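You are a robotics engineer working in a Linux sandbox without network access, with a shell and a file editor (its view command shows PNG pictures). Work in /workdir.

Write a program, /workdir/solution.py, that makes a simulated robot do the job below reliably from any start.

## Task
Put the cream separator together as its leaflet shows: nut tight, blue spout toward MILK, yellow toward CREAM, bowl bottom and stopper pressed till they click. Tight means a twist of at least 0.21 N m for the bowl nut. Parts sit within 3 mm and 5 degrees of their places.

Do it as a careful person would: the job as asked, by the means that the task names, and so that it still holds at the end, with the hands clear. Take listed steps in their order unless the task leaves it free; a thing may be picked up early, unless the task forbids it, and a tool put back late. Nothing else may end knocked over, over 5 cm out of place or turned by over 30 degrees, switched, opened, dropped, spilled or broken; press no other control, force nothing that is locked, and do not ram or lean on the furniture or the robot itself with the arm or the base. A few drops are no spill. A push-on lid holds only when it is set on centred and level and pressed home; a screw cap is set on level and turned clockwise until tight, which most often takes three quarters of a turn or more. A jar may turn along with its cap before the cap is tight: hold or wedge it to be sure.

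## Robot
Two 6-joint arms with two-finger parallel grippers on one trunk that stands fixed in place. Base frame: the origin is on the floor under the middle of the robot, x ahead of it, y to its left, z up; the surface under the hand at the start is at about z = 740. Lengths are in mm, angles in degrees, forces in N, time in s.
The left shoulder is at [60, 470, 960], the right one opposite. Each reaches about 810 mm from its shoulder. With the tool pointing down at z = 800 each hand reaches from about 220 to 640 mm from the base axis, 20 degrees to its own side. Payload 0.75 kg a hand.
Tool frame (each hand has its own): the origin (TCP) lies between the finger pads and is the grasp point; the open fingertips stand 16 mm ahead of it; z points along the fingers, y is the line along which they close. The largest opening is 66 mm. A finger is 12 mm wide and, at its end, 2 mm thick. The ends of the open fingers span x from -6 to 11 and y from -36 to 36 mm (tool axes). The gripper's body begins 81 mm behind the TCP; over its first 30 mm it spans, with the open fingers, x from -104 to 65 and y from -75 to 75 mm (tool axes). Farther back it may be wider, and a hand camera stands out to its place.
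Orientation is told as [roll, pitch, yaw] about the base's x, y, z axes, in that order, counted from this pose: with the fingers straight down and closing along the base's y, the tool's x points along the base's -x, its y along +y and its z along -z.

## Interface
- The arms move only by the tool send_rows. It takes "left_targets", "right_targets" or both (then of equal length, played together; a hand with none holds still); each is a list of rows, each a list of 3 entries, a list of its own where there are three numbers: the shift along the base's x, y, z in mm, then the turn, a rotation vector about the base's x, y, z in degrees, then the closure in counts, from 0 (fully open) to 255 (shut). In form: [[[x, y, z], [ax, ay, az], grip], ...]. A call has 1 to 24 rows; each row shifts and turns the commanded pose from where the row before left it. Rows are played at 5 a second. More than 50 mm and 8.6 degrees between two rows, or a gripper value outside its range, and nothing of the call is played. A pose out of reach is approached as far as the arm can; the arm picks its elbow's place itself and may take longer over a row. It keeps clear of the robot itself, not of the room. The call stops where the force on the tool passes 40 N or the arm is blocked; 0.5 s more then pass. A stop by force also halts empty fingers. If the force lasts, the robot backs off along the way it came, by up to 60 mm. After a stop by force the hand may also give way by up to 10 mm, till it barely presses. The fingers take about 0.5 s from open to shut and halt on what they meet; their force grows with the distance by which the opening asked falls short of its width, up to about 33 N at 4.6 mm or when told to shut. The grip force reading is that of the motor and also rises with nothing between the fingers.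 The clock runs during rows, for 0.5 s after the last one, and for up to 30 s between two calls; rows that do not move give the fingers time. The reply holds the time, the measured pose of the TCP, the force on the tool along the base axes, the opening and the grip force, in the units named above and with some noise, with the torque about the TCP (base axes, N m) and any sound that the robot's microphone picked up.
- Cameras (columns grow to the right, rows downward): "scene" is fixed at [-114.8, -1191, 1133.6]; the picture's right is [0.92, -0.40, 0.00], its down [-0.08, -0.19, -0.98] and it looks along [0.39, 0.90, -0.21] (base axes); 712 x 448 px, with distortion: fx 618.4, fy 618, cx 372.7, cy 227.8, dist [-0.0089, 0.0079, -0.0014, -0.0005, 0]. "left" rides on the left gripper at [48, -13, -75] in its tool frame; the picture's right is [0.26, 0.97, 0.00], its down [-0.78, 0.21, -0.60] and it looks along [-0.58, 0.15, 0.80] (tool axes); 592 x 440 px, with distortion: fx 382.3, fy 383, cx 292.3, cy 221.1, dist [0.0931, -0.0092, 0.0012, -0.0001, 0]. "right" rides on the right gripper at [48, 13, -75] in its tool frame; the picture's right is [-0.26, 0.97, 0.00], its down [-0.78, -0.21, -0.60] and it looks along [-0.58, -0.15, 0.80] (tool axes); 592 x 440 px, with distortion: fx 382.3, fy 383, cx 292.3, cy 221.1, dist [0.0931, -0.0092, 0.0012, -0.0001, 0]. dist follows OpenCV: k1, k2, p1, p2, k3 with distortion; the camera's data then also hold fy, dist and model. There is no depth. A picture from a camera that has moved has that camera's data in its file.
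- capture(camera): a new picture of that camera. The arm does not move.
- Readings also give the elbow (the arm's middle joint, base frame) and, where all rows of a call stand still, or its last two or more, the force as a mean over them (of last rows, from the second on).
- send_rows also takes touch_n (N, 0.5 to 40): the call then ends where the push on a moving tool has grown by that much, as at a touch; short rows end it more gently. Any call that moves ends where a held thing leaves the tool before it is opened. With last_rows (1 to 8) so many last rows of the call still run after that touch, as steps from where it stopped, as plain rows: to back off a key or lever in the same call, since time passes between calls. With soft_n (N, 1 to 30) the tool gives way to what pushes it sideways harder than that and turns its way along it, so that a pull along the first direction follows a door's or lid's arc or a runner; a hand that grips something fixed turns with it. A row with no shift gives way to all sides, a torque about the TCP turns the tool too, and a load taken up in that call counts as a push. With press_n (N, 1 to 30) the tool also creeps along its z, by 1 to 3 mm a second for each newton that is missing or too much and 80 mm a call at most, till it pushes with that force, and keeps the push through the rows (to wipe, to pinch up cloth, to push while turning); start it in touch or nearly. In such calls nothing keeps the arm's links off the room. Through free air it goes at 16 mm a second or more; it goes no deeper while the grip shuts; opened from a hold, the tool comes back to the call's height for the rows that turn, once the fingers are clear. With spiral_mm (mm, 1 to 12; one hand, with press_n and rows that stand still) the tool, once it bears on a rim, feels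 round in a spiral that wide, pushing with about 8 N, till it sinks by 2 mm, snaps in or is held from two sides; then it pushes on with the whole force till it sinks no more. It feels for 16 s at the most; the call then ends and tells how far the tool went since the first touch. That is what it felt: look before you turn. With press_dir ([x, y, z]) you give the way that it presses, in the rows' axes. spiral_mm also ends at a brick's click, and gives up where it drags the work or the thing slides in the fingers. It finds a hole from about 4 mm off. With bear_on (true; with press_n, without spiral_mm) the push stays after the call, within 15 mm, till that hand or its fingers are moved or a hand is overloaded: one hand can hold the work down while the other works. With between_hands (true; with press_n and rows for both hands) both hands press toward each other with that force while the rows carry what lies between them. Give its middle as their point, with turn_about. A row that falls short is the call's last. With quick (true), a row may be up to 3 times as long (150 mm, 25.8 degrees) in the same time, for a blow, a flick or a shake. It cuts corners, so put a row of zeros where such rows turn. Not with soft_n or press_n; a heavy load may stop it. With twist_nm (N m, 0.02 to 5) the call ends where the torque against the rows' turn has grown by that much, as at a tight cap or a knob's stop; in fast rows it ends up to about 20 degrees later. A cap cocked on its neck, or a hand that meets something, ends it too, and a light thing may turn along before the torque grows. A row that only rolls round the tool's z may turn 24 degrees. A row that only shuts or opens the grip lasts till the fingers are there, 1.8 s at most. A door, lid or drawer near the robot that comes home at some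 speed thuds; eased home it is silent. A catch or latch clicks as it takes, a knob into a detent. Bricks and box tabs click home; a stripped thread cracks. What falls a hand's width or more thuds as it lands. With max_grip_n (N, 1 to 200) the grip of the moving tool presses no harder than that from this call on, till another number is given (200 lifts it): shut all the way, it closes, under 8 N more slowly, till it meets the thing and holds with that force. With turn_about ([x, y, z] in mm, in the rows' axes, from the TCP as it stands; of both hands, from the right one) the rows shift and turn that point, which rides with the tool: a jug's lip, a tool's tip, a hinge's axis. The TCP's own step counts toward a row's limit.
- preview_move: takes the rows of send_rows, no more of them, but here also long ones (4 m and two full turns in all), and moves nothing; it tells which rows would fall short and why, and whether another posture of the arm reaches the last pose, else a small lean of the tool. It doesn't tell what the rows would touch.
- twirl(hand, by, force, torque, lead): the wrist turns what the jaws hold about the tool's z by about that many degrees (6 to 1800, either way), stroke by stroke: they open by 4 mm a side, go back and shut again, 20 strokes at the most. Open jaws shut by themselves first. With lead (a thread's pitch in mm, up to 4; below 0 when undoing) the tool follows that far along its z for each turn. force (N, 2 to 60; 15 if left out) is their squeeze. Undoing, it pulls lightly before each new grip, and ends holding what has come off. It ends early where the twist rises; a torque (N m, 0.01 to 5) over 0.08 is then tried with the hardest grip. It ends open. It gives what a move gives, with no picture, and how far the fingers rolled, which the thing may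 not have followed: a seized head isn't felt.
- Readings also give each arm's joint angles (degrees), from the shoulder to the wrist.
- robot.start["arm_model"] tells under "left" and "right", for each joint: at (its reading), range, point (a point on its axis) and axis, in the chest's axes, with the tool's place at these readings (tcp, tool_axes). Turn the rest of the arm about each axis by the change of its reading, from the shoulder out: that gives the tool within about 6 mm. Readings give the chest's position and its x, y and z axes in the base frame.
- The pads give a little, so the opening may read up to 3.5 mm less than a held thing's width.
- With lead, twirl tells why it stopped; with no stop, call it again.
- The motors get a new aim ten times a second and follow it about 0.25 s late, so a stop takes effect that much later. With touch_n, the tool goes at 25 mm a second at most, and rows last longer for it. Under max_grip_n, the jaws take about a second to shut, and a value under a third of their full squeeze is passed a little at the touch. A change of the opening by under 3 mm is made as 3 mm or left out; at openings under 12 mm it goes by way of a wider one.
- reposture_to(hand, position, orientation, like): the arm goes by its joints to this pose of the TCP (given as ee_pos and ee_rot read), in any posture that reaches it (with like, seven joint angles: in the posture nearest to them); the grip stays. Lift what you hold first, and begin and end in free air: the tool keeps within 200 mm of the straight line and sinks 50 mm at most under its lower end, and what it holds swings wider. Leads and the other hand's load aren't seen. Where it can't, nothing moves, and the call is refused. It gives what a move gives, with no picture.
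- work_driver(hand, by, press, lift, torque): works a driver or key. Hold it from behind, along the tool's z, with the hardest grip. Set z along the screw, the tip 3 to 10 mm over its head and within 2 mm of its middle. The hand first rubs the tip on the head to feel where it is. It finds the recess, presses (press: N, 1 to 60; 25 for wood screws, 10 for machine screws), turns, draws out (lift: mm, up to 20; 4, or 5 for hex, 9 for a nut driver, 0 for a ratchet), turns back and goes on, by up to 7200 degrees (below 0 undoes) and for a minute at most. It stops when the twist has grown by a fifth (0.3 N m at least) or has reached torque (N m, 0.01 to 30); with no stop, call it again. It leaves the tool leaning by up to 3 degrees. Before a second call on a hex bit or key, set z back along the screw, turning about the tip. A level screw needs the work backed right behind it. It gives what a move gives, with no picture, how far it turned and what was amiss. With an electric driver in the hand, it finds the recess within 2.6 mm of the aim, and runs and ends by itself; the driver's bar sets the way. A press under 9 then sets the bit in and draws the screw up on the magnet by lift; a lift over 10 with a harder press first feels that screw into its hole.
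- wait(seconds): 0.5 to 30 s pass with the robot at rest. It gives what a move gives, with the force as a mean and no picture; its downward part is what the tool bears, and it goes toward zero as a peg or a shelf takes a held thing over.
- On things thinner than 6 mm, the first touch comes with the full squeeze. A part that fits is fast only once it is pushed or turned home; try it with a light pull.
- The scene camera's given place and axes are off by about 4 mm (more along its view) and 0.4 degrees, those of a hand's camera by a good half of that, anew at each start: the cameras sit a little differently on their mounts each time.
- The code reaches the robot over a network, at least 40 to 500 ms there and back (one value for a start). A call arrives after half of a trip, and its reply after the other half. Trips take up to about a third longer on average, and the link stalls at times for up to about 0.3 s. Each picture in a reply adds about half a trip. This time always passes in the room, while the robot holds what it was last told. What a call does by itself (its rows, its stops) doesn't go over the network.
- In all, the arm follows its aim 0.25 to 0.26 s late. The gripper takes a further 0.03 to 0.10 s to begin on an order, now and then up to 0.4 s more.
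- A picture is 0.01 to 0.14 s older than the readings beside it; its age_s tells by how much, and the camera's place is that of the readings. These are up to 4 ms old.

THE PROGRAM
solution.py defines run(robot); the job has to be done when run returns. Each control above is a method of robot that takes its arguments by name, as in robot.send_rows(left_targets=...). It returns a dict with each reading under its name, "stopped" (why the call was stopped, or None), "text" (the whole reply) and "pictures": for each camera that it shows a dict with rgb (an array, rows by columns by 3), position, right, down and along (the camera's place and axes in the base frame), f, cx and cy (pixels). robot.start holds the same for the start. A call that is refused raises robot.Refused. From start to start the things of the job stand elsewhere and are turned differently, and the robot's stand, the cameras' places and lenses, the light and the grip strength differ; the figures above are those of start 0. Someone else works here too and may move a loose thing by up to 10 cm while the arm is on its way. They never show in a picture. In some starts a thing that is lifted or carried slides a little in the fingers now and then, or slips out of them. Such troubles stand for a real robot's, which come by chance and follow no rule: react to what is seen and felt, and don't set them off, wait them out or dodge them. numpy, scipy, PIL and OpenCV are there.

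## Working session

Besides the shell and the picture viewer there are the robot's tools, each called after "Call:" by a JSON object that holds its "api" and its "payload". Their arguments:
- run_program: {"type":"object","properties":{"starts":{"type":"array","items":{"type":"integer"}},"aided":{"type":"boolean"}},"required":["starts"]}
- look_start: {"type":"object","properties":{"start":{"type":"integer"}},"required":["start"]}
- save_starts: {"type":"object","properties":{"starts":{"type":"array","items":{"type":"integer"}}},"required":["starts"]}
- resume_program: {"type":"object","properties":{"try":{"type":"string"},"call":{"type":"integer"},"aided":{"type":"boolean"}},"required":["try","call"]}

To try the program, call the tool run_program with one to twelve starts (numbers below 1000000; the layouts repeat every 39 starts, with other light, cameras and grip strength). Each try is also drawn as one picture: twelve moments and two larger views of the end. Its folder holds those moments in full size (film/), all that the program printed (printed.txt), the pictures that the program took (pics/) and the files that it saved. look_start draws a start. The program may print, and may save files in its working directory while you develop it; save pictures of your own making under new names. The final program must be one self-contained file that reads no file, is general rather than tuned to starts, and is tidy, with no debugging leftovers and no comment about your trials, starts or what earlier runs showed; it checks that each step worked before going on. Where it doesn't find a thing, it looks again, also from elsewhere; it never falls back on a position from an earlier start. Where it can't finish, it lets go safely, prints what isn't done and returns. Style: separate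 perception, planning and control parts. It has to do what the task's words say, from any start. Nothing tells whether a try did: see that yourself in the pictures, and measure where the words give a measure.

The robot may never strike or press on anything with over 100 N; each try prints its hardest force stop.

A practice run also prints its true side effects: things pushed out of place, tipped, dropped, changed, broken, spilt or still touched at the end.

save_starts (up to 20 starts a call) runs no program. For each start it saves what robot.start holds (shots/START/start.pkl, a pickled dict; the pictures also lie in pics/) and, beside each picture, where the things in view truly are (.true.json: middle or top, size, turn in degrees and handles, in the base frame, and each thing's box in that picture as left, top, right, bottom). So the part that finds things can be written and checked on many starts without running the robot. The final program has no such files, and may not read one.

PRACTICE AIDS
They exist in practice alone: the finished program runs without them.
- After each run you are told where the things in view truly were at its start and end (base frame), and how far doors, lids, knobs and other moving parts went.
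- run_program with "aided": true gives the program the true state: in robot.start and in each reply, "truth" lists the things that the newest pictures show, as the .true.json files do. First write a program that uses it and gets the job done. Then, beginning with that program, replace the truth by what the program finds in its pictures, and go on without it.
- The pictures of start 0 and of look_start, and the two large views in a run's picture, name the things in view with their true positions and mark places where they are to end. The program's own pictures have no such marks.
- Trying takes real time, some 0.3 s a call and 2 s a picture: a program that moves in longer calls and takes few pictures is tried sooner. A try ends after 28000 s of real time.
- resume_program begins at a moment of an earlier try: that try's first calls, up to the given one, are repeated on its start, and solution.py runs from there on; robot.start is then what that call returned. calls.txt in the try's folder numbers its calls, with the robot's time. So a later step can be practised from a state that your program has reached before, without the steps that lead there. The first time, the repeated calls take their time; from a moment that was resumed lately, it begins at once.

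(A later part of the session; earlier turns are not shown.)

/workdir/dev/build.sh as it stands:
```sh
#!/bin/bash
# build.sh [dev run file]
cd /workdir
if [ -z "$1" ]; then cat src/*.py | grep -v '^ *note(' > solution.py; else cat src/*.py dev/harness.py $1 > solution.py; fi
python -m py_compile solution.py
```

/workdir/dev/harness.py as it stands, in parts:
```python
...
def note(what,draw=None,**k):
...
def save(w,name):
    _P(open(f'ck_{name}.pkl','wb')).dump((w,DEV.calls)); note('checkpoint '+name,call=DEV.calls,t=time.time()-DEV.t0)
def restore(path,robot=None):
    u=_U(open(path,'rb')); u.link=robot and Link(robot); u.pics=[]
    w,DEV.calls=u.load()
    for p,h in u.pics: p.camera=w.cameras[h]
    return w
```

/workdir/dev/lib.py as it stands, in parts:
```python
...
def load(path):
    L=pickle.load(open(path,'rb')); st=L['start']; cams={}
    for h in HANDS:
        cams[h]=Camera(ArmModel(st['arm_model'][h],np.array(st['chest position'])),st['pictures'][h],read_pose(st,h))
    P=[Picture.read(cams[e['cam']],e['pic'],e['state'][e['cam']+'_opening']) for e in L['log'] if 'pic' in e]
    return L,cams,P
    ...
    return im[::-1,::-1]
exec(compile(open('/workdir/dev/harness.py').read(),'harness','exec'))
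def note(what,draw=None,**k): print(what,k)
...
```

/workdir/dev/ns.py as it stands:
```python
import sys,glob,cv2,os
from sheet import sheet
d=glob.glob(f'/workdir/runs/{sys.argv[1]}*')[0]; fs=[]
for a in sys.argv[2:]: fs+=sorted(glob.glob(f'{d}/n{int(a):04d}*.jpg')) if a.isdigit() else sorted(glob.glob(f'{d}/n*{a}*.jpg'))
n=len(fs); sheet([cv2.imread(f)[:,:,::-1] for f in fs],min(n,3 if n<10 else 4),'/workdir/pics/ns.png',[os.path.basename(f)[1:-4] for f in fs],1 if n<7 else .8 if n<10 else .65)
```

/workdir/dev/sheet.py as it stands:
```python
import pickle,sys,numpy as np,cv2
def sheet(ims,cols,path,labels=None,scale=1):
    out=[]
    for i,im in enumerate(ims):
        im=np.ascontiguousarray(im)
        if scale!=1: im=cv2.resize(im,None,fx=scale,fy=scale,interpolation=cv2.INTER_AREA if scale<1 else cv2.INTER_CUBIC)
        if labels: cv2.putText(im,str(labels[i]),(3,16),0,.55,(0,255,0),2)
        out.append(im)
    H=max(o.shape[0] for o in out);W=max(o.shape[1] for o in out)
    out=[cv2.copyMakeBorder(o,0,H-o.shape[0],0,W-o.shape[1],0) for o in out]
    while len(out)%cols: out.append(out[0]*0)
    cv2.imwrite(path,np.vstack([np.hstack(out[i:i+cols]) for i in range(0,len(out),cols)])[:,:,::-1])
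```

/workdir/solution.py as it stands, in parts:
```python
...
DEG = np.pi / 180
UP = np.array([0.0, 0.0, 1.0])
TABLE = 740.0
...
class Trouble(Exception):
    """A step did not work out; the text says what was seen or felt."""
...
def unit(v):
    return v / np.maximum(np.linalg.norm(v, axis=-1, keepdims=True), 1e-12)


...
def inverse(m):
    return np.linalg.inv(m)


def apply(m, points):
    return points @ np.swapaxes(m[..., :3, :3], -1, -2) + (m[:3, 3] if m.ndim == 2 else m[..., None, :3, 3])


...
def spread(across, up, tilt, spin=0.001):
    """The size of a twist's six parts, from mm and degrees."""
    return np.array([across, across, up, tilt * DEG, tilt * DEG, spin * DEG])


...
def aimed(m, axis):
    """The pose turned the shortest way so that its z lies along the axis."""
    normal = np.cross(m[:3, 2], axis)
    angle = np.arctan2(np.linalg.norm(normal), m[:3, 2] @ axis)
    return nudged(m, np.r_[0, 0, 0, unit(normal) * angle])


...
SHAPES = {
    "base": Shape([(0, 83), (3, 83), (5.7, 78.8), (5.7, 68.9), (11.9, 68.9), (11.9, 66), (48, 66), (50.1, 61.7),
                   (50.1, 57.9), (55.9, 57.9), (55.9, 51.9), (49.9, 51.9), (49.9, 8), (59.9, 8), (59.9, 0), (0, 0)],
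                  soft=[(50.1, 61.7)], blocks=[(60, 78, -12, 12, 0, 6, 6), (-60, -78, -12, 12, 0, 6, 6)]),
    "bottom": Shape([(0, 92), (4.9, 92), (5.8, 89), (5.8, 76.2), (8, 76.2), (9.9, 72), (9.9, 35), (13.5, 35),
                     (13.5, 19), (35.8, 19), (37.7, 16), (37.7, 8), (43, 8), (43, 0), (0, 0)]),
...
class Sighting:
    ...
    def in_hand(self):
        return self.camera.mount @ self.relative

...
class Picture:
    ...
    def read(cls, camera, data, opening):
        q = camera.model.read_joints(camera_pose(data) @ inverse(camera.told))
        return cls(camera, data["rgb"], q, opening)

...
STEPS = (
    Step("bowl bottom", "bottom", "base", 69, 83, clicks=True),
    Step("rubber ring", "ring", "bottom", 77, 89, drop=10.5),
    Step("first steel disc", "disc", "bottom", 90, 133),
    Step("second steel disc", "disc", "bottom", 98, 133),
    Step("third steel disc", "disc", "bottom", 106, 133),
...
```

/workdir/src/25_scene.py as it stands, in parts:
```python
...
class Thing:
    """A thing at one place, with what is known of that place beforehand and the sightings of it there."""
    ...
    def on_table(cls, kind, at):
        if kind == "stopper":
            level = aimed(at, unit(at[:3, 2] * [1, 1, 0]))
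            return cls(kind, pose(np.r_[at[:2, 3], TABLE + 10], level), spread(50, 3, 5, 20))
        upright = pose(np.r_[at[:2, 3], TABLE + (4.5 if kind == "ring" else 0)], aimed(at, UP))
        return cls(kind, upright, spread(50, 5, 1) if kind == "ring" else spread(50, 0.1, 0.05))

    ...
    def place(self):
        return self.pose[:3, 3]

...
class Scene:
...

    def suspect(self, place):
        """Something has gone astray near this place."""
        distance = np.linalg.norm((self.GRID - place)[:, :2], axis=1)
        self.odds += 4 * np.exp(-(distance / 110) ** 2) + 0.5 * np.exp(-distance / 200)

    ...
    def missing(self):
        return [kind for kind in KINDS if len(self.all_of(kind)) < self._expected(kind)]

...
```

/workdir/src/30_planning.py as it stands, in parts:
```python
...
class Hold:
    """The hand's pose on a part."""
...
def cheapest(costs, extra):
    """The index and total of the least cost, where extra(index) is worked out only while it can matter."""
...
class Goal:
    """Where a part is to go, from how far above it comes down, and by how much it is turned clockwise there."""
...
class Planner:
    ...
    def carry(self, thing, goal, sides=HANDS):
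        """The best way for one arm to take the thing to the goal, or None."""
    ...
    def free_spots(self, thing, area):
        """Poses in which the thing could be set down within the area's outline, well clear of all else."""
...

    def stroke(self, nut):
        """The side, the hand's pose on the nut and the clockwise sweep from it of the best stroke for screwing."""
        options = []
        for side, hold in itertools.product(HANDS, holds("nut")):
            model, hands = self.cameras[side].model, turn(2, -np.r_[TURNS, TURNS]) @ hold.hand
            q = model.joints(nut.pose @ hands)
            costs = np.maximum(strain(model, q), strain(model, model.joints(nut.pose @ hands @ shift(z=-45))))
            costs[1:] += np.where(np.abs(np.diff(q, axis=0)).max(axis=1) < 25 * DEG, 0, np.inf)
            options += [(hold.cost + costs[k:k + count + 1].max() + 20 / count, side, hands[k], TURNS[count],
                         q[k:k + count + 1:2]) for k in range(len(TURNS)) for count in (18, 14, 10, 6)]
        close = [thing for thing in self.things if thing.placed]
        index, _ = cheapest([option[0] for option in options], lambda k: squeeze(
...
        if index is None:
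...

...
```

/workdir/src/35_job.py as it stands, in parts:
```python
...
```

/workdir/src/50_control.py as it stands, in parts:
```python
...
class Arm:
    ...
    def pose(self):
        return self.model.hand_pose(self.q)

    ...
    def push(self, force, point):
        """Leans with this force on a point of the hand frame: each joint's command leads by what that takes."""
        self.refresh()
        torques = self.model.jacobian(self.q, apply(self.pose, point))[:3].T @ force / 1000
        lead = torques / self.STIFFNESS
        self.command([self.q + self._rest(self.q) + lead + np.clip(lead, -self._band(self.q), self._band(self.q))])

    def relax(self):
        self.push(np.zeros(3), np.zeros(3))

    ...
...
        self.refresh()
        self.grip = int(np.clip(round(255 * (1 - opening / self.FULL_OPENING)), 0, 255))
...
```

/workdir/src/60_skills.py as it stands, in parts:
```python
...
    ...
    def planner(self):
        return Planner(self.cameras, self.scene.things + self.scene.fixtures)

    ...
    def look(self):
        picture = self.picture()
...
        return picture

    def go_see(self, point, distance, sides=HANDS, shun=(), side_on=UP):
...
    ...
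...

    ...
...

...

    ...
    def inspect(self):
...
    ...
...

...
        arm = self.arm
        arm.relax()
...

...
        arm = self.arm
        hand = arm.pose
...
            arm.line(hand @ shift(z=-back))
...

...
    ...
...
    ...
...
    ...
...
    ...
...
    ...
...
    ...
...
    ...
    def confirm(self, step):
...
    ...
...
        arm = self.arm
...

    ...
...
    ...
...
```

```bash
            self.gaps(options[k][1], options[k][4], GRIPS["nut"].narrow, close=close).min(), 4, 9))
        if index is None:
            raise Trouble("no arm can turn the nut")
        return options[index][1:4]

    def poke(self, top):
        """The side and the pose in which the shut fingers' lowest edge presses on a point from above."""
        options = []
        for side, tilt in itertools.product(HANDS, np.arange(0, 45, 5) * DEG):
            model = self.cameras[side].model
            hands = pose(top) @ pointing_down(TURNS, tilt) @ shift(x=-4.0 * (tilt > 0))
            q = model.joints(np.stack([hands, shift(z=35) @ hands], axis=1))
            options += zip(strain(model, q).max(axis=1) + (tilt / (15 * DEG)) ** 2, [side] * len(q), hands, q[:, 1:])
        index, _ = cheapest([option[0] for option in options],
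                            lambda k: squeeze(self.gaps(options[k][1], options[k][3], 0)[0], 10, 20))
        if index is None:
            raise Trouble("no arm can press there")
        return options[index][1:3]

    def route(self''')
open(p,'w').write(s)

p='src/35_job.py'; s=open(p).read()
s=s.replace('''It begins to fit closely at entry and is home at seat; it is let go by drop above that.''','''It begins to fit closely at entry and is home at seat. It falls the last drop, or is screwed down the last thread.''')
s=s.replace("    clicks: bool = False\n","    thread: float = 0.0\n    clicks: bool = False\n").replace('"bottom", 147, 161)','"bottom", 147, 161, thread=10.4)')
a=s.index('def seat_of')
s=s[:a]+'''def seat_of(step, base, milk):
    """The pose of a step's part at home on the base, whose label points to MILK along the heading milk."""
    return pose(base.place + step.seat * UP, turn(2, milk + np.pi * (step.kind == "yellow")))


def goal_of(step, base, milk):
    """Where the hand has to bring a step's part."""
    top = max([base.shape.height] + [other.seat + SHAPES[other.kind].height for other in STEPS[:STEPS.index(step)]])
    short = step.drop + step.thread
    return Goal(shift(z=short) @ seat_of(step, base, milk), top + 14 - step.seat - short, 60 * DEG * bool(step.thread))
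'''
open(p,'w').write(s)

p='src/50_control.py'; s=open(p).read()
s=s.replace('''        """Plays joint commands as they are. Returns why the arm stopped early, or None."""
        rows, stop = self._rows(commands), None
''','''        """Plays joint commands as they are."""
        rows = self._rows(commands)
''')
s=s.replace('''                self.lose_count()
                return stop
        self.refresh()
        self.sent = commands[-1]
        return None
''','''                self.lose_count()
                raise Stopped(f"the {self.side} arm: {stop}")
        self.refresh()
        self.sent = commands[-1]
''')
s=s.replace('''        stop = self.command(np.array(commands), **options)
        if free and not stop:''','''        self.command(np.array(commands), **options)
        if free:''').replace('''/ np.maximum(self.trust, 1)
        return stop
''','''/ np.maximum(self.trust, 1)
''')
s=s.replace("        return self.follow(path, free)","        self.follow(path, free)")
s=s.replace("            stop = self.line(goal)","            self.line(goal)").replace('''            if stop or (np.hypot(*miss[:2]) < across and abs(miss[2]) < up):
                return stop''','''            if np.hypot(*miss[:2]) < across and abs(miss[2]) < up:
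                break''')
s=s.replace("return self.command(","self.command(").replace("return self.push(","self.push(").replace("return self.follow(","self.follow(")
s=s.replace('''class Link:''','''class Stopped(Trouble):
    """The robot ended a move early."""


class Link:''')
s=s.replace('''    def refresh(self):''','''    @property
    def twist(self):
        """The torque against turning clockwise about the fingers' direction."""
        return -np.array(self.reading("wrist_torque")) @ self.read_pose()[:3, 2]

    def refresh(self):''')
s=s.replace('''        if np.isnan(path).any():
            raise Trouble(f"the {self.side} arm can't reach along that line")
''','').replace('''        self.refresh()
        slack, mark =''','''        if np.isnan(path).any():
            raise Trouble(f"the {self.side} arm can't reach there")
        self.refresh()
        slack, mark =''')
s=s.replace("def set_opening(self, opening, **options):","def set_opening(self, opening):").replace("self.command(np.array([self.sent]), **options)","self.command(np.array([self.sent]))")
open(p,'w').write(s)
p='src/10_geometry.py'; s=open(p).read()
open(p,'w').write(s)
E
cat > src/60_skills.py <<'E'


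# ======================================================================================
# Control: moving about and looking
# ======================================================================================

class Explorer:
    """Both arms with their cameras, and what they know of the table. One arm works at a time."""

    SURVEY = {"right": ((330, -520), (570, -500), (570, -290), (330, -310), (330, -100), (570, -90)),
              "left": ((330, 260), (600, 300), (540, 170), (570, 0), (330, 50))}

    def __init__(self, robot):
        self.link = Link(robot)
        self.arms = {side: Arm(self.link, side) for side in HANDS}
        self.cameras = {side: Camera(arm.model, robot.start["pictures"][side], arm.read_pose())
                        for side, arm in self.arms.items()}
        self.scene = Scene(list(self.cameras.values()))
        self.side = "left"
        self.load = None

    @property
    def arm(self):
        return self.arms[self.side]

    @property
    def planner(self):
        return Planner(self.cameras, self.scene.things + self.scene.fixtures)

    def travel(self, q):
        arm = self.arm
        arm.refresh()
        if np.isnan(q).any():
            raise Trouble(f"the {self.side} arm can't reach there")
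        arm.swing(self.planner.route(self.side, arm.q, q, arm.opening, self.load))

    def go_to(self, hand):
        self.travel(self.arm.model.joints(hand))

    def park(self):
        shoulder = self.arm.model.shoulder
        outwards = 15 * DEG * np.sign(shoulder[1])
        self.go_to(pose(shoulder + [250, 250 * outwards, 10], pointing_down(outwards)))

    def use(self, side):
        """Takes the other arm out of the way first."""
        if side != self.side:
            self.park()
            self.side = side

    def picture(self):
        data = self.link.call("capture", camera=self.side)["pictures"][self.side]
        return Picture.read(self.cameras[self.side], data, self.arm.opening)

    def look(self):
        picture = self.picture()
        self.scene.update(picture)
        return picture

    def go_see(self, point, distance, sides=HANDS, shun=(), side_on=UP):
        """Takes a camera to where it shows the point; False if there is no such place."""
        postures = {side: self.arms[side].q for side in sides}
        view = self.planner.view(postures, point, distance, shun, side_on)
        if view is not None:
            self.use(view[0])
            self.travel(view[1])
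        return view is not None

    def survey(self):
        """Looks over the table, which also calibrates cameras and arms. Returns the pictures."""
        self.scene.fixtures = [Thing("leaflet", shift(600, y, TABLE), None) for y in (-430, 0, 430)]
        pictures = []
        for side, spots in self.SURVEY.items():
            own = [self.picture() for spot in spots if self.go_see(np.r_[spot, TABLE], 310, [side])]
            self.cameras[side].find_mount(own)
            pictures += own
        self.scene.survey(pictures)
        return pictures

    def search(self, kinds, views):
        """Looks from place after place until no thing of these kinds is missing. Returns the pictures."""
        pictures = []
        for done in range(views):
            if not set(kinds) & set(self.scene.missing()):
                break
            spot = self.scene.likeliest_spot()
            note("search", missing=self.scene.missing(), spot=spot)
            if self.go_see(spot, (270, 220)[done % 2], shun=[picture.eye[:3, 3] for picture in pictures]):
                pictures.append(self.look())
                note("searched", missing=self.scene.missing(), draw=(pictures[-1], [(t.shape, t.pose) for t in self.scene.things if t.shown_in(pictures[-1])]))
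            self.scene.rule_out(spot)
        return pictures


# ======================================================================================
# Control: taking, lowering and letting go
# ======================================================================================

class Handler(Explorer):
    """Handles parts. The load is the held part's kind and its pose in the hand frame."""

    def __init__(self, robot):
        super().__init__(robot)
        self.grip = None
        self.clear_height = 0.0

    @property
    def load_pose(self):
        return self.arm.pose @ self.load[1]

    @property
    def foot(self):
        return self.load[1][:3, 3]

    @property
    def height(self):
        return self.load_pose[2, 3] - TABLE

    def hand_for(self, at):
        return at @ inverse(self.load[1])

    def _set_load(self, load):
        self.load, self.scene.in_hand = load, load and load[0]

    def _feels_load(self):
        return -4 < self.arm.opening - self.grip.width < 2.5 and self.arm.opening > 0.25 * self.grip.width

    def take(self, thing, carry):
        self.use(carry.side)
        arm, self.grip = self.arm, carry.grip
        self.go_to(thing.pose @ carry.pick @ shift(z=-APPROACH))
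        thing = self._sight_before_grip(thing)
        arm.set_opening(carry.grip.wide)
        arm.line(thing.pose @ carry.pick @ shift(z=-24))
        thing = self._sight_before_grip(thing, sure=True)
        goal = thing.pose @ carry.pick
        for back in (12, 5):
            arm.line(goal @ shift(z=-back))
        arm.settle(goal, across=1.3)
        note("at grip", miss=difference(arm.pose, goal))
        self.scene.remove(thing)
        self._set_load((thing.kind, inverse(arm.pose) @ thing.pose))
        self.clear_height = thing.place[2] - TABLE + 25
        arm.set_opening(0)
        note("closed", miss=difference(arm.pose, goal), opening=arm.opening, width=carry.grip.width, f=arm.force)
        if not self._feels_load():
            raise Trouble(f"the fingers closed to {arm.opening:.1f} mm")
        self._set_load((thing.kind, inverse(arm.pose) @ thing.pose))
        arm.line(shift(z=25) @ goal)
        self.inspect()

    def _sight_before_grip(self, thing, sure=False):
        picture = self.look()
        note("before grip", there=thing in self.scene.things, fresh=thing.shown_in(picture), s=thing.sightings[-1].support, share=thing.sightings[-1].share, off=axis_difference(thing.sightings[-1].pose, thing.pose), votes=thing.votes.max(), draw=(picture, [(thing.shape, thing.pose)]))
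        if thing.shown_in(picture):
            return self.scene.renew(thing)
        if not sure or thing not in self.scene.things:
            self.scene.remove(thing)
            self.scene.suspect(thing.place)
            raise Trouble("the part isn't where it was")
        return thing

    def inspect(self):
        """Finds how the load lies in the hand, and refines the scene with the same picture."""
        picture, (kind, in_hand) = self.picture(), self.load
        seen = self._feels_load() and find_held(picture, Thing(kind, self.arm.model.hand_pose(picture.q) @ in_hand, None))
        if not seen:
            raise Trouble("the part doesn't show in the hand")
        self._set_load((kind, seen.in_hand))
        self.scene.update(picture, [Thing(kind, seen.pose, None)])

    def sink(self, at, step=8.0):
        """Lowers the load to a pose, or until something bears it. Returns how far above that it stays."""
        tries = 0
        while tries < 2 and (above := self.load_pose[2, 3] - at[2, 3]) > 0.7:
            self.arm.line(self.hand_for(shift(z=max(above - step, 0) - 1) @ at), step=4, free=False)
            note("in", miss=difference(self.load_pose, at), f=self.arm.force)
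            tries = tries + 1 if above - (self.load_pose[2, 3] - at[2, 3]) < 1 else 0
        return self.load_pose[2, 3] - at[2, 3]

    def lift_clear(self):
        """Draws the load straight up, off what it was set on."""
        at = self.load_pose
        for z in np.arange(12, self.clear_height - self.height + 12, 12):
            self.arm.line(self.hand_for(shift(z=min(z, self.clear_height + TABLE - at[2, 3])) @ at), step=6, free=False)

    def let_go(self):
        arm = self.arm
        arm.relax()
        arm.set_opening(self.grip.narrow)
        self._set_load(None)
        self.back_off()

    def back_off(self):
        arm = self.arm
        hand = arm.pose
        for back in (8, 20, 45):
            arm.line(hand @ shift(z=-back))
        arm.set_opening(arm.FULL_OPENING)

    def set_down(self, spot, carry):
        """Sets the load on the table."""
        kind, hand = self.load[0], spot.pose @ carry.place

        def aim():
            return spot.pose if SHAPES[kind].blocks else aimed(pose(spot.pose[:3, 3], hand @ self.load[1]), spot.pose[:3, 2])

        self.go_to(self.hand_for(shift(z=spot.above) @ aim()))
        self.clear_height = self.height
        self.inspect()
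        self.arm.line(self.hand_for(shift(z=14) @ aim()))
        self.arm.line(self.hand_for(shift(z=5) @ aim()))
        if self.sink(aim()) > 4:
            raise Trouble("something lies where the part was to be set down")
        thing = Thing.on_table(kind, self.load_pose)
        thing.pose = aimed(self.load_pose, thing.pose[:3, 2])
        self.let_go()
        self.scene.things.append(thing)
        if not thing.shown_in(self.look()):
            self.scene.remove(thing)
            self.scene.suspect(thing.place)

    def press(self, point, forces, lowest=-np.inf):
        """Pushes a point of the hand frame down harder and harder until it clicks; False if it doesn't."""
        arm = self.arm
        self.link.heard.clear()
        for force in forces:
            arm.push(-force * UP, point)
            note("push", F=force, z=apply(arm.pose, point)[2] - TABLE, f=arm.force)
            if self.link.clicked or arm.force[2] > 33 or apply(arm.pose, point)[2] < lowest:
                break
        arm.relax()
        return self.link.clicked


# ======================================================================================
# Control: the assembly
# ======================================================================================

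class Assembler(Handler):
    """Works through the leaflet's steps."""

    PITCH = 1.8
    TIGHT = 0.21
    PUSHES = (8, 14, 19, 23, 27, 31, 35, 39)

    def __init__(self, robot):
        super().__init__(robot)
        self.base = self.milk = self.area = None
        self.stage = "loose"

    # ---------------------------------------------------------------- finding out

    def prepare(self):
        pictures = self.survey()
        pictures += self.search(["base"], 8)
        if not self.scene.all_of("base"):
            raise Trouble("the separator's base isn't to be seen")
        self.base = self.scene.all_of("base")[0]
        self.base.placed = True
        self.scene.fixtures = [find_leaflet(self.base, pictures)]
        pictures += self.search(KINDS, 14)
        self.scene.fixtures += [Thing("rest", pose(np.r_[ring.place[:2], TABLE]), None)
                                for ring in self.scene.all_of("ring")]
        self.area = cv2.convexHull(np.array([thing.place[:2] for thing in self.scene.things], np.float32))
        for around in np.array([180, 140, 220, 90, 270, 0]) * DEG:
            self.milk = milk_heading(self.base, pictures)
            if self.milk is not None:
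                return
            if self.go_see(self.base.place + 25 * UP, 210, side_on=unit(np.array([np.cos(around), np.sin(around), 0.9]))):
                pictures.append(self.look())
        raise Trouble("the label on the base can't be read")

    def candidates(self, step):
        """The loose things that would do for a step."""
        loose = self.scene.loose(step.kind)
        if step.kind != "disc" or not loose:
            return loose
        if "disc" in self.scene.missing():
            brass = [disc for disc in loose if disc.paleness < 0.35]
        else:
            brass = [min(loose, key=lambda disc: disc.paleness)]
        return [disc for disc in loose if (disc in brass) == ("brass" in step.name)]

    def seat(self, step):
        """The pose of a step's part at home, on the axis of the part that it fits onto."""
        mate = [thing for thing in self.scene.all_of(step.onto) if thing.placed][0]
        off = mate.place - self.base.place
        return shift(*(off - np.clip(off, -0.4, 0.4))[:2]) @ seat_of(step, self.base, self.milk)

    # ---------------------------------------------------------------- fetching

    def fetch(self, step):
        """Takes a step's part so that it can go to its seat, if need be by way of a spot on the table."""
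        goal = goal_of(step, self.base, self.milk)
        for hop in range(4):
            self.search([step.kind], 14)
            planner, things = self.planner, self.candidates(step)
            if not things:
                raise Trouble("the part isn't to be seen")
            carry, thing = min(((planner.carry(thing, goal), thing) for thing in things),
                               key=lambda option: option[0].cost if option[0] else np.inf)
            direct = carry.cost if carry else np.inf
            relay = direct > 3.5 + 2 * hop and planner.relay(thing, goal, self.area, planner)
            note("plan", direct=direct, relay=relay and relay[0], side=carry and carry.side, tilt=carry and np.arccos(-carry.place[2, 2]) / DEG)
            if relay and relay[0] + 2 < direct:
                self.move(thing, *relay[1:])
            elif carry:
                self.take(thing, carry)
                return goal, carry
            else:
                break
        raise Trouble("no arm can bring the part to its place")

    def move(self, thing, spot, carry):
        note("move", kind=thing.kind, start=thing.place, to=spot.pose[:3, 3], side=carry.side, cost=carry.cost)
        self.take(thing, carry)
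        self.set_down(spot, carry)

    def planner_before(self, step):
        """A planner for the table as it will be when a step is due."""
        earlier = STEPS[len([thing for thing in self.scene.things if thing.placed]) - 1:STEPS.index(step)]
        stacked = [Thing(other.kind, seat_of(other, self.base, self.milk), None) for other in earlier]
        for thing in stacked:
            thing.placed = True
        used = {other.kind for other in earlier} - {step.kind}
        return self.planner.changed([thing for kind in used for thing in self.scene.loose(kind)], stacked)

    def make_room(self, step):
        """Moves away later parts that would be hard to get at once this step's part is on."""
        following = STEPS[STEPS.index(step) + 1:]
        for later in following:
            for thing in self.candidates(later) if later.kind != step.kind else ():
                if np.linalg.norm(thing.place - self.base.place) > 230:
                    continue
                due = self.planner_before(later)
                if due.pick_cost(thing) < 4:
                    continue
                now, then = self.planner.pick_cost(thing), self.planner_before(following[0]).pick_cost(thing)
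                note("room", kind=thing.kind, now=now, then=then)
                if now < 3 or now + 0.3 < then:
                    relay = self.planner.relay(thing, goal_of(later, self.base, self.milk), self.area, due)
                    if relay:
                        self.move(thing, *relay[1:])

    # ---------------------------------------------------------------- fitting

    def insert(self, step, goal, carry):
        """Brings the load over its seat and lowers it onto that, feeling round if it catches on a rim."""
        arm, hand = self.arm, goal.pose @ carry.place
        end = step.seat + step.drop + step.thread

        def aim(height, off=(0, 0)):
            seat = self.seat(step)
            turned = seat if SHAPES[step.kind].blocks else aimed(hand @ self.load[1], UP)
            return pose(np.r_[seat[:2, 3] + off, TABLE + height], turned)

        top = end + goal.above
        self.go_to(self.hand_for(aim(top)))
        self.clear_height = top
        self.inspect()
        for z in sorted({top - 7, *np.arange(step.entry + 8, top - 15, 22)}, reverse=True):
            arm.line(self.hand_for(aim(z)), step=12)
            note("down", z=z, miss=difference(self.load_pose, aim(z)), f=arm.force)
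        for off in np.vstack([np.zeros((2, 2)), circle_points(1.5, 0, 4)[:, :2], circle_points(2.5, 0, 6)[:, :2]]):
            self.inspect()
            arm.settle(self.hand_for(aim(step.entry + 2.5, off)), self.foot)
            note("entry", miss=difference(self.load_pose, aim(step.entry + 2.5)), f=arm.force)
            if step.drop:
                return arm.settle(self.hand_for(aim(end)), self.foot)
            self.sink(aim(max(end, step.entry - 4), off), step=6)
            if self.sink(aim(end)) < (4.5 if step.clicks else 2.5):
                return
            arm.line(self.hand_for(aim(step.entry + 6)), step=6, free=False)
        raise Trouble("the part doesn't go down to its seat")

    def find_seated(self, step, picture):
        """A step's part as the picture shows it on or near its seat, or None."""
        thing, others = Thing(step.kind, self.seat(step), None), [t for t in self.scene.things if t.placed]
        tries = twist_grid(*[steps(1.5, 0.75)] * 2, np.arange(-3, 6 + step.thread, 0.75))
        seen = picture.fit(thing.shape, thing.pose, spread(2, 3, 2, 2), tries, others, edges=False)
        note("seated", support=seen and seen.support, share=seen and seen.share, off=seen and axis_difference(seen.pose, thing.pose), draw=(picture, [(thing.shape, seen.pose)] if seen else []))
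        if seen is None or seen.support < 0.4:
            return None
        if thing.shape.blocks:
            thing.pose = seen.pose
            thing.orient(picture)
            note("nozzle", votes=thing.votes.max(), heading=heading(thing.pose[:3, 0]) / DEG)
        thing.pose = aimed(pose(seen.pose[:3, 3], thing.pose), seen.pose[:3, 2])
        return thing

    def confirm(self, step):
        """Checks by sight that a step's part is home, and adds it to the scene."""
        seat, eyes = self.seat(step), []
        for attempt in range(3):
            if attempt and not self.go_see(seat[:3, 3] + SHAPES[step.kind].height * UP, 190, shun=eyes):
                break
            picture = self.picture()
            eyes.append(picture.eye[:3, 3])
            thing = self.find_seated(step, picture)
            if thing is not None and is_home(thing, seat):
                thing = Thing(step.kind, seat, spread(1, 1, 0.5))
                thing.placed = True
                self.scene.things.append(thing)
                self.scene._set = None
                return self.scene.update(picture)
        raise Trouble("the part doesn't show in its seat")

    # ---------------------------------------------------------------- the nut

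    def turn_nut(self, nut, sweep, **options):
        """Turns the hand about the nut's axis, clockwise, and follows the thread."""
        arm = self.arm
        angles = np.linspace(0, sweep, int(abs(sweep) / (8 * DEG)) + 2)[1:]
        poses = nut.pose @ turn(2, -angles) @ inverse(nut.pose) @ arm.pose
        poses[:, 2, 3] -= self.PITCH * np.maximum(angles, 0) / (2 * np.pi)
        arm.follow(arm.model.joints(poses), free=sweep < 0, **options)

    def nip_up(self, nut, sweep, idle):
        """Turns by small steps until the twist is well over tight or the fingers slip. Returns the twist reached."""
        arm, twists = self.arm, []
        centre = apply(inverse(arm.pose), nut.place)
        for _ in np.arange(0, sweep, 4 * DEG):
            self.turn_nut(nut, 4 * DEG)
            moving = arm.twist
            self.link.call("wait", seconds=0.5)
            twists.append((moving + arm.twist) / 2 - idle)
            slipped = np.linalg.norm((apply(arm.pose, centre) - nut.place)[:2])
            note("nip", twist=twists[-1], slipped=slipped, qslack=arm.slack)
            if twists[-1] > 1.6 * self.TIGHT or slipped > 4 or sum(t > self.TIGHT for t in twists) > 6:
                break
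        return max(twists)

    def tighten(self, step):
        """Screws the nut down stroke by stroke."""
        nut, snug, idle = self.find_seated(step, self.picture()), False, [0.06]
        if nut is None:
            raise Trouble("the nut doesn't show on its thread")
        seat = self.seat(step)
        nut.pose = shift(z=np.clip(nut.place[2] - seat[2, 3], 0, step.thread)) @ seat
        side, hand, sweep = self.planner.changed(added=[nut]).stroke(nut)
        note("stroke", side=side, sweep=sweep / DEG, tilt=np.arccos(-hand[2, 2]) / DEG)
        self.use(side)
        arm, self.grip = self.arm, GRIPS["nut"]
        self.scene.fixtures.append(nut)
        self.go_to(nut.pose @ hand @ shift(z=-45))
        self.scene.fixtures.remove(nut)
        arm.set_opening(self.grip.narrow)
        arm.line(nut.pose @ hand @ shift(z=-15))
        for _ in range(int(10 * 2 * np.pi / sweep)):
            arm.settle(nut.pose @ hand, across=1.2, up=1.2)
            seen = self.find_seated(step, self.picture())
            if seen is not None:
                nut.pose = shift(z=np.clip((seen.place[2] + nut.place[2]) / 2 - seat[2, 3], 0, step.thread)) @ seat
            arm.set_opening(0)
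            if not self._feels_load():
                raise Trouble(f"the fingers closed to {arm.opening:.1f} mm")
            start = heading(arm.pose[:3, 1])
            if snug:
                twist, snug = self.nip_up(nut, sweep, np.median(idle)), False
                if twist > 1.2 * self.TIGHT and nut.place[2] < seat[2, 3] + 2.5:
                    return self.let_go()
            else:
                try:
                    self.turn_nut(nut, sweep, twist_nm=0.18)
                    idle.append(arm.twist)
                except Stopped:
                    snug = True
                note("turned", twist=arm.twist, snug=snug, f=arm.force, z=nut.place[2] - TABLE)
            turned = wrap(start - heading(arm.pose[:3, 1]) - sweep / 2) + sweep / 2
            nut.pose = shift(z=max(nut.place[2] - self.PITCH * turned / (2 * np.pi) - seat[2, 3], 0)) @ seat
            arm.relax()
            arm.set_opening(self.grip.narrow)
            self.turn_nut(nut, -turned)
        raise Trouble("the nut doesn't get tight")

    # ---------------------------------------------------------------- the job

    def poke(self, step):
        """Presses a part home with the shut fingers on its top."""
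        thing = self.find_seated(step, self.picture())
        if thing is None:
            raise Trouble("the part doesn't show in its seat")
        top = apply(thing.pose, thing.shape.height * UP)
        side, hand = self.planner.changed(added=[thing]).poke(top)
        self.use(side)
        arm = self.arm
        self.scene.fixtures.append(thing)
        self.go_to(shift(z=35) @ hand)
        self.scene.fixtures.remove(thing)
        arm.set_opening(0)
        arm.line(shift(z=12) @ hand)
        arm.settle(shift(z=4) @ hand)
        arm.line(shift(z=-2) @ hand, free=False)
        clicked = self.press(apply(inverse(hand), top), self.PUSHES)
        self.back_off()
        if not clicked:
            raise Trouble("the part doesn't click")

    def fit(self, step):
        self.make_room(step)
        self.insert(step, *self.fetch(step))
        note("inserted", call=0)
        clicked = step.clicks and self.press(self.foot, self.PUSHES, TABLE + step.seat - 3)
        if step.thread:
            self.arm.push(-4 * UP, self.foot)
            self.turn_nut(Thing(step.kind, aimed(self.load_pose, UP), None), 60 * DEG)
        self.let_go()
        if step.thread:
            self.tighten(step)
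        if step.clicks and not clicked:
            self.poke(step)
        self.confirm(step)
E
cat >> src/35_job.py <<'E'


def is_home(thing, seat):
    off = difference(thing.pose, seat)
    return (np.hypot(*off[:2]) < 2.6 and abs(off[2]) < 2.2 and lean(thing.pose) < 3.5 * DEG
            and (not thing.shape.blocks or abs(off[5]) < 3.5 * DEG))
E
sed -i '/self.scene._set = None/d' src/60_skills.py
python - <<'E'
p='/workdir/src/50_control.py'; s=open(p).read()
s=s.replace('''    def call(self, control''','''    @property
    def clicked(self):
        return any("click" in sound for sound in self.heard)

    def call(self, control''')
open(p,'w').write(s)
E
grep -h "heard" runs/013_start2/notes.txt
```

```text
[48] reply heard=snap
```

```bash
cd /workdir; python - <<'E'
p='/workdir/src/50_control.py'; s=open(p).read()
s=s.replace('''any("click" in sound for sound in self.heard)''','''any("click" in sound or "snap" in sound for sound in self.heard)''')
open(p,'w').write(s)
p='/workdir/src/60_skills.py'; s=open(p).read()
s=s[:s.index('    def fit(self, step):')]
s=s.replace('''        self.stage = "loose"
''','''        self.is_on = self.has_clicked = False
''')
s=s.replace('''        clicked = self.press(apply(inverse(hand), top), self.PUSHES)
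        self.back_off()
        if not clicked:''','''        self.has_clicked = self.press(apply(inverse(hand), top), self.PUSHES)
        self.back_off()
        if not self.has_clicked:''')
s+='''    def put_on(self, step):
        self.make_room(step)
        self.insert(step, *self.fetch(step))
        if step.clicks:
            self.has_clicked = self.press(self.foot, self.PUSHES, TABLE + step.seat - 3)
        if step.thread:
            self.arm.push(-4 * UP, self.foot)
            self.turn_nut(Thing(step.kind, aimed(self.load_pose, UP), None), 60 * DEG)
        self.let_go()
        self.is_on = True

    def finish(self, step):
        if step.thread:
            self.tighten(step)
        if step.clicks and not self.has_clicked:
            self.poke(step)
        self.confirm(step)

    def free_hand(self):
        """Sets down what the hand holds, or else opens it, and takes it away from things."""
        arm = self.arm
        arm.relax()
        if self.load and self._feels_load():
            self.lift_clear()
            self.inspect()
            spot = self.planner.refuge(self.side, Thing(self.load[0], self.load_pose, None), self.load[1], self.grip, self.area)
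            return self.set_down(*spot)
        self.drop_load()

    def drop_load(self):
        arm = self.arm
        if self.load:
            self.scene.suspect(self.load_pose[:3, 3])
        self._set_load(None)
        if arm.opening < arm.FULL_OPENING - 2:
            arm.set_opening(max(arm.opening, self.grip.narrow))
            self.back_off()

    def recover(self, step):
        """After a trouble: frees the hand and finds out whether the step's part has stayed on the stack."""
        try:
            self.free_hand()
        except Trouble as trouble:
            print(f"{step.name}: {trouble}")
            self.drop_load()
        self.is_on = False
        if step.kind in self.scene.missing():
            seat = self.seat(step)
            self.go_see(seat[:3, 3] + SHAPES[step.kind].height * UP, 190)
            thing = self.find_seated(step, self.look())
            if thing is not None:
                self.is_on = is_home(thing, seat) or step.clicks or bool(step.thread)
                if not self.is_on:
                    self.scene.add_loose(thing)

    def do(self, step):
        self.is_on = self.has_clicked = False
        for attempt in range(7):
            try:
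                if attempt:
                    self.recover(step)
                if not self.is_on:
                    self.put_on(step)
                return self.finish(step)
            except Trouble as trouble:
                print(f"{step.name}: {trouble}")
                note("TROUBLE", what=str(trouble))
        raise Trouble(f"gave up on the {step.name}")

    def stand_back(self):
        """Lets go of everything and takes both hands away."""
        for action in (self.free_hand, self.drop_load, self.park):
            try:
                action()
            except Trouble as trouble:
                print(f"while standing back: {trouble}")


def run(robot):
    assembler, left = Assembler(robot), list(STEPS)
    try:
        assembler.prepare()
        while left:
            assembler.do(left[0])
            left.pop(0)
    except Trouble as trouble:
        print(trouble)
    assembler.stand_back()
    print("Not done: " + ", ".join(step.name for step in left) if left else "The separator is put together.")
'''
s=s.replace('''    def set_down(self, spot, carry):
        """Sets the load on the table."""
        kind, hand = self.load[0], spot.pose @ carry.place
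''','''    def set_down(self, spot, place):
        """Sets the load on the table, with the hand about at the pose place on it."""
        kind, hand = self.load[0], spot.pose @ place
''').replace("self.set_down(spot, carry)","self.set_down(spot, carry.place)")
open(p,'w').write(s)
p='/workdir/src/30_planning.py'; s=open(p).read()
s=s.replace('''    def stroke(self''','''    def refuge(self, side, held, in_hand, grip, area):
        """A spot where a held thing can be set down as it is held, and the hand's pose on it there."""
        hold = Hold(0, inverse(in_hand), grip)
        level = Thing.on_table(held.kind, held.pose).pose
        if held.kind == "stopper":
            level = pose([0, 0, TABLE + 9], aimed(held.pose, unit(in_hand[:3, 2] @ held.pose[:3, :3])))
        spots, room = self.free_spots(Thing(held.kind, pose(level[:3, 3], level), None), area)
        places = {}

        def extra(index):
            places[index], cost = self.place(side, held.kind, Goal(spots[index], 35), hold)
            return cost

        index, _ = cheapest(np.linalg.norm(spots[:, :3, 3] - held.place, axis=1) / 100 - np.minimum(room, 60) / 20, extra)
        if index is None:
            raise Trouble("there is no spot to set the part down")
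        return Goal(spots[index], 35), places[index]

    def stroke(self''')
open(p,'w').write(s)
p='/workdir/src/25_scene.py'; s=open(p).read()
s=s.replace('''    def suspect(self''','''    def add_loose(self, thing):
        thing.anchor, thing.doubt = thing.pose, spread(3, 3, 5)
        self.things.append(thing)

    def suspect(self''')
open(p,'w').write(s)
p='/workdir/dev/harness.py'; s=open(p).read()
s+='''
_do=Assembler.do
def _do2(self,step):
    save(self,f'step{STEPS.index(step)}'); note('==== '+step.name); _do(self,step)
Assembler.do=_do2
def go_on(robot,run,k):
    import glob
    w=restore(glob.glob(f'/workdir/runs/{run}*')[0]+f'/ck_step{k}.pkl',robot)
    try:
        for step in STEPS[k:]: w.do(step)
    except Trouble as t: print(t)
    w.stand_back()
'''
open(p,'w').write(s)
E
echo > dev/full.py; dev/build.sh dev/full.py; python -m pyflakes solution.py 2>&1 | head
```

```text
python3.13: No module named pyflakes
```

Call:
{"api": "run_program", "payload": {"starts": [2]}}

```text
start 2: the program crashed; ended at 258 s after 148 calls; force stops 0; side effects: none; picture: runs/018_start2/film.png
truly, at the start (base frame, mm): rubber ring middle [309.0, 154.0, 751.0], turned -93.0 degrees; steel disc middle [401.0, 23.0, 751.0], turned -96.0 degrees; steel disc middle [561.0, 125.0, 751.0], turned 25.0 degrees; steel disc middle [671.0, 224.0, 751.0], turned -92.0 degrees; brass top disc middle [452.0, 188.0, 751.0], turned -173.0 degrees; bowl hood middle [519.0, -19.0, 772.0], turned -90.0 degrees; blue milk spout middle [280.0, -347.0, 772.0], turned 97.0 degrees; yellow cream spout middle [421.0, -337.0, 766.0], turned -92.0 degrees; float chamber middle [425.0, -499.0, 759.0], turned -94.0 degrees; orange float middle [543.0,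 -414.0, 752.0], turned -50.0 degrees; milk can middle [693.0, -481.0, 779.0], turned -77.0 degrees; bowl bottom middle [302.0, -56.0, 786.0], turned -95.0 degrees; bowl nut middle [559.0, -161.0, 747.0], turned -56.0 degrees; can stopper middle [280.0, -215.0, 750.0], turned -123.0 degrees; ring rest middle [309.0, 154.0, 744.0], turned -93.0 degrees; stopper holder middle [260.0, -150.0, 751.0], turned -90.0 degrees
truly, at the end (base frame, mm): rubber ring middle [420.0, -151.0, 824.0], turned -107.0 degrees; steel disc middle [401.0, 23.0, 751.0], turned -96.0 degrees; steel disc middle [561.0, 125.0, 751.0], turned 25.0 degrees; steel disc middle [671.0, 224.0, 751.0], turned -92.0 degrees; brass top disc middle [452.0, 188.0, 751.0], turned -173.0 degrees; bowl hood middle [519.0, -19.0, 772.0], turned -90.0 degrees; blue milk spout middle [280.0, -347.0, 772.0], turned 97.0 degrees; yellow cream spout middle [421.0, -337.0, 766.0], turned -92.0 degrees; float chamber middle [425.0, -499.0, 759.0], turned -94.0 degrees; orange float middle [543.0, -414.0, 752.0], turned -50.0 degrees; milk can middle [693.0, -481.0, 779.0], turned -77.0 degrees; bowl bottom middle [420.0, -150.0, 855.0], turned -114.0 degrees; bowl nut middle [559.0, -161.0, 747.0], turned -56.0 degrees; can stopper middle [280.0, -215.0, 750.0], turned -123.0 degrees; stopper holder middle [260.0, -150.0, 751.0], turned -90.0 degrees; separator leaflet middle [724.0, -150.0, 873.0], turned -90.0 degrees
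rubber ring: the part doesn't show in its seat
Traceback (most recent call last):
  File "solution.py", line 2180, in do
    return self.finish(step)
           ~~~~~~~~~~~^^^^^^
  File "solution.py", line 2133, in finish
    self.confirm(step)
    ~~~~~~~~~~~~^^^^^^
  File "solution.py", line 2024, in confirm
    raise Trouble("the part doesn't show in its seat")
<run_path>.Trouble: the part doesn't show in its seat

During handling of the above exception, another exception occurred:

Traceback (most recent call last):
  File "solution.py", line 2200, in run
    assembler.do(left[0])
    ~~~~~~~~~~~~^^^^^^^^^
  File "solution.py", line 2260, in _do2
    save(self,f'step{STEPS.index(step)}'); note('==== '+step.name); _do(self,step)
                                                                    ~~~^^^^^^^^^^^
  File "solution.py", line 2183, in do
    note("TROUBLE", what=str(trouble))
    ~~~~^^^^^^^^^^^^^^^^^^^^^^^^^^^^^^
TypeError: note() got multiple values for argument 'what'
```

```bash
cd /workdir; sed -i 's/note("TROUBLE", what=/note("TROUBLE", why=/' src/60_skills.py; cut -c1-170 runs/018_start2/notes.txt | grep -v "down z"; python dev/ns.py 018 seated searched gone
```

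```text
[24] search missing=['stopper'] spot=[ 430. -140.  748.]
[27] searched missing=['stopper']
[27] search missing=['stopper'] spot=[ 400. -440.  748.]
[29] searched missing=['stopper']
[29] search missing=['stopper'] spot=[520. -20. 748.]
[31] searched missing=['stopper']
[31] search missing=['stopper'] spot=[310. -50. 748.]
[33] searched missing=['stopper']
[33] search missing=['stopper'] spot=[ 670. -470.  748.]
[35] searched missing=['stopper']
[35] search missing=['stopper'] spot=[400. 370. 748.]
[38] searched missing=['stopper']
[38] search missing=['stopper'] spot=[310. 130. 748.]
[40] searched missing=['stopper']
[40] search missing=['stopper'] spot=[ 430. -500.  748.]
[43] searched missing=['stopper']
[43] search missing=['stopper'] spot=[ 250. -350.  748.]
[45] searched missing=['stopper']
[45] search missing=['stopper'] spot=[ 430. -140.  748.]
[47] searched missing=['stopper']
[47] search missing=['stopper'] spot=[610. 430. 748.]
[50] searched missing=['stopper']
[50] search missing=['stopper'] spot=[ 700. -500.  748.]
[53] searched missing=['stopper']
[53] search missing=['stopper'] spot=[ 550. -650.  748.]
[55] searched missing=['stopper']
[55] search missing=['stopper'] spot=[ 280. -140.  748.]
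[57] searched missing=[]
[57] inks front=180.00 inks=[np.float32(-1.3318079), np.float32(0.15491879)]
[57] checkpoint step0 call=57 t=185.96
[57] ==== bowl bottom 
[57] plan direct=0.00 relay=False side=right tilt=0.00
[59] before grip there=True fresh=True s=0.77 share=0.72 off=[ 0.09  0.22 -0.07  0.   -0.05  0.  ] votes=0.00
[62] before grip there=True fresh=True s=0.70 share=0.71 off=[ 0.   -0.1  -0.03  0.01 -0.06  0.  ] votes=0.00
[65] at grip miss=[ 0.55 -0.62 -0.65 -0.11  0.06 -0.14]
[66] closed miss=[-0.18 -0.44 -2.16 -0.15  0.2  -0.04] opening=19.40 width=19.80 f=[0.4 0.4 6.7]
[68] held scores=[0.74 0.71] moved=[ 0.71  1.02 -0.06  0.34 -0.2   0.  ]
[70] held scores=[0.72 0.69] moved=[ 0.02 -0.    0.04  0.01 -0.04 -0.  ]
[72] held scores=[0.69 0.66] moved=[ 0.01  0.01  0.04  0.01 -0.03  0.  ]
[73] entry miss=[ 0.61  0.02  0.31  0.03 -0.16  0.07] f=[ 0.1  0.3 -1. ]
[74] in miss=[-0.34 -0.48 -0.23 -0.17  0.2  -0.02] f=[ 0.2  1.  -1.3]
[75] in miss=[-0.26  0.69  1.46 -0.01  0.2  -0.2 ] f=[-1.   0.5  2.2]
[76] in miss=[ 0.38  1.13  1.27  0.13  0.05 -0.19] f=[-0.3  0.6  6.6]
[77] in miss=[ 0.38  1.13  1.17  0.12  0.05 -0.09] f=[-0.8  0.   9.2]
[78] push F=8 z=70.17 f=[ 0.4  0.9 11.2]
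[79] push F=14 z=70.18 f=[ 1.3  1.1 14.7]
[80] push F=19 z=70.08 f=[ 0.6  0.3 16.9]
[81] reply heard=snap
[81] push F=23 z=68.97 f=[ 3.6  3.7 18.1]
[89] seated support=0.68 share=0.74 off=[ 0.28 -0.14  0.11  0.03 -0.14  0.  ]
[89] checkpoint step1 call=89 t=236.42
[89] ==== rubber ring 
[89] plan direct=4.67 relay=0.01 side=right tilt=20.00
[89] move kind=ring start=[314.59 154.33 749.08] to=[294.81  10.93 749.08] side=left cost=0.00
[92] before grip there=True fresh=True s=0.77 share=0.54 off=[ 0.02  0.02  0.11 -0.13 -0.05  0.  ] votes=0.00
[95] before grip there=True fresh=True s=0.72 share=0.43 off=[-0.33  0.24 -0.05 -0.03 -0.06  0.  ] votes=0.00
[98] at grip miss=[-0.12  0.6  -0.41  0.21  0.15  0.03]
[99] closed miss=[-0.14  0.88 -0.61  0.21  0.16  0.43] opening=4.30 width=5.10 f=[0.6 0.2 4.1]
[101] held scores=[0.68 0.65] moved=[ 0.54  0.39 -0.35 -0.12  0.14 -0.  ]
[103] held scores=[0.73 0.7 ] moved=[ 0.06 -0.07 -0.41 -0.42  0.43 -0.  ]
[106] in miss=[-0.05 -0.3  -2.3  -0.11 -0.05 -0.07] f=[-1.2  2.4  0.8]
[113] search missing=['ring'] spot=[310.  10. 748.]
[115] searched missing=[]
[115] plan direct=0.02 relay=False side=right tilt=0.00
[118] before grip there=True fresh=True s=0.92 share=0.52 off=[-0.01  0.01 -0.15  0.17  0.   -0.  ] votes=0.00
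[121] before grip there=True fresh=True s=0.86 share=0.36 off=[ 0.06  0.02 -0.02  0.09  0.07 -0.  ] votes=0.00
[124] at grip miss=[-0.72  0.   -0.67 -0.22 -0.09 -0.32]
[125] closed miss=[-0.2   1.33  0.14 -0.15 -0.16 -0.32] opening=3.40 width=5.10 f=[-2.  -4.   1.5]
[127] held scores=[0.72 0.69] moved=[ 1.99  2.54 -0.35  1.09  0.3  -0.01]
[129] held scores=[0.71 0.68] moved=[ 0.    0.02 -0.05 -0.03 -0.18  0.  ]
[134] held scores=[0.52 0.49] moved=[-0.02  0.01 -0.09 -0.07 -0.07 -0.  ]
[135] entry miss=[ 0.2  -0.37 -0.35  0.01  0.03 -0.05] f=[0.4 0.  1.1]
[144] seated support=0.73 share=0.36 off=[ 0.19 -1.17  3.26  3.13 -3.    0.  ]
[146] seated support=0.82 share=0.78 off=[-0.12 -0.84  4.82  4.89  1.05 -0.  ]
[148] seated support=0.57 share=0.78 off=[ 0.15 -0.94  6.32  2.78  0.23 -0.  ]
```

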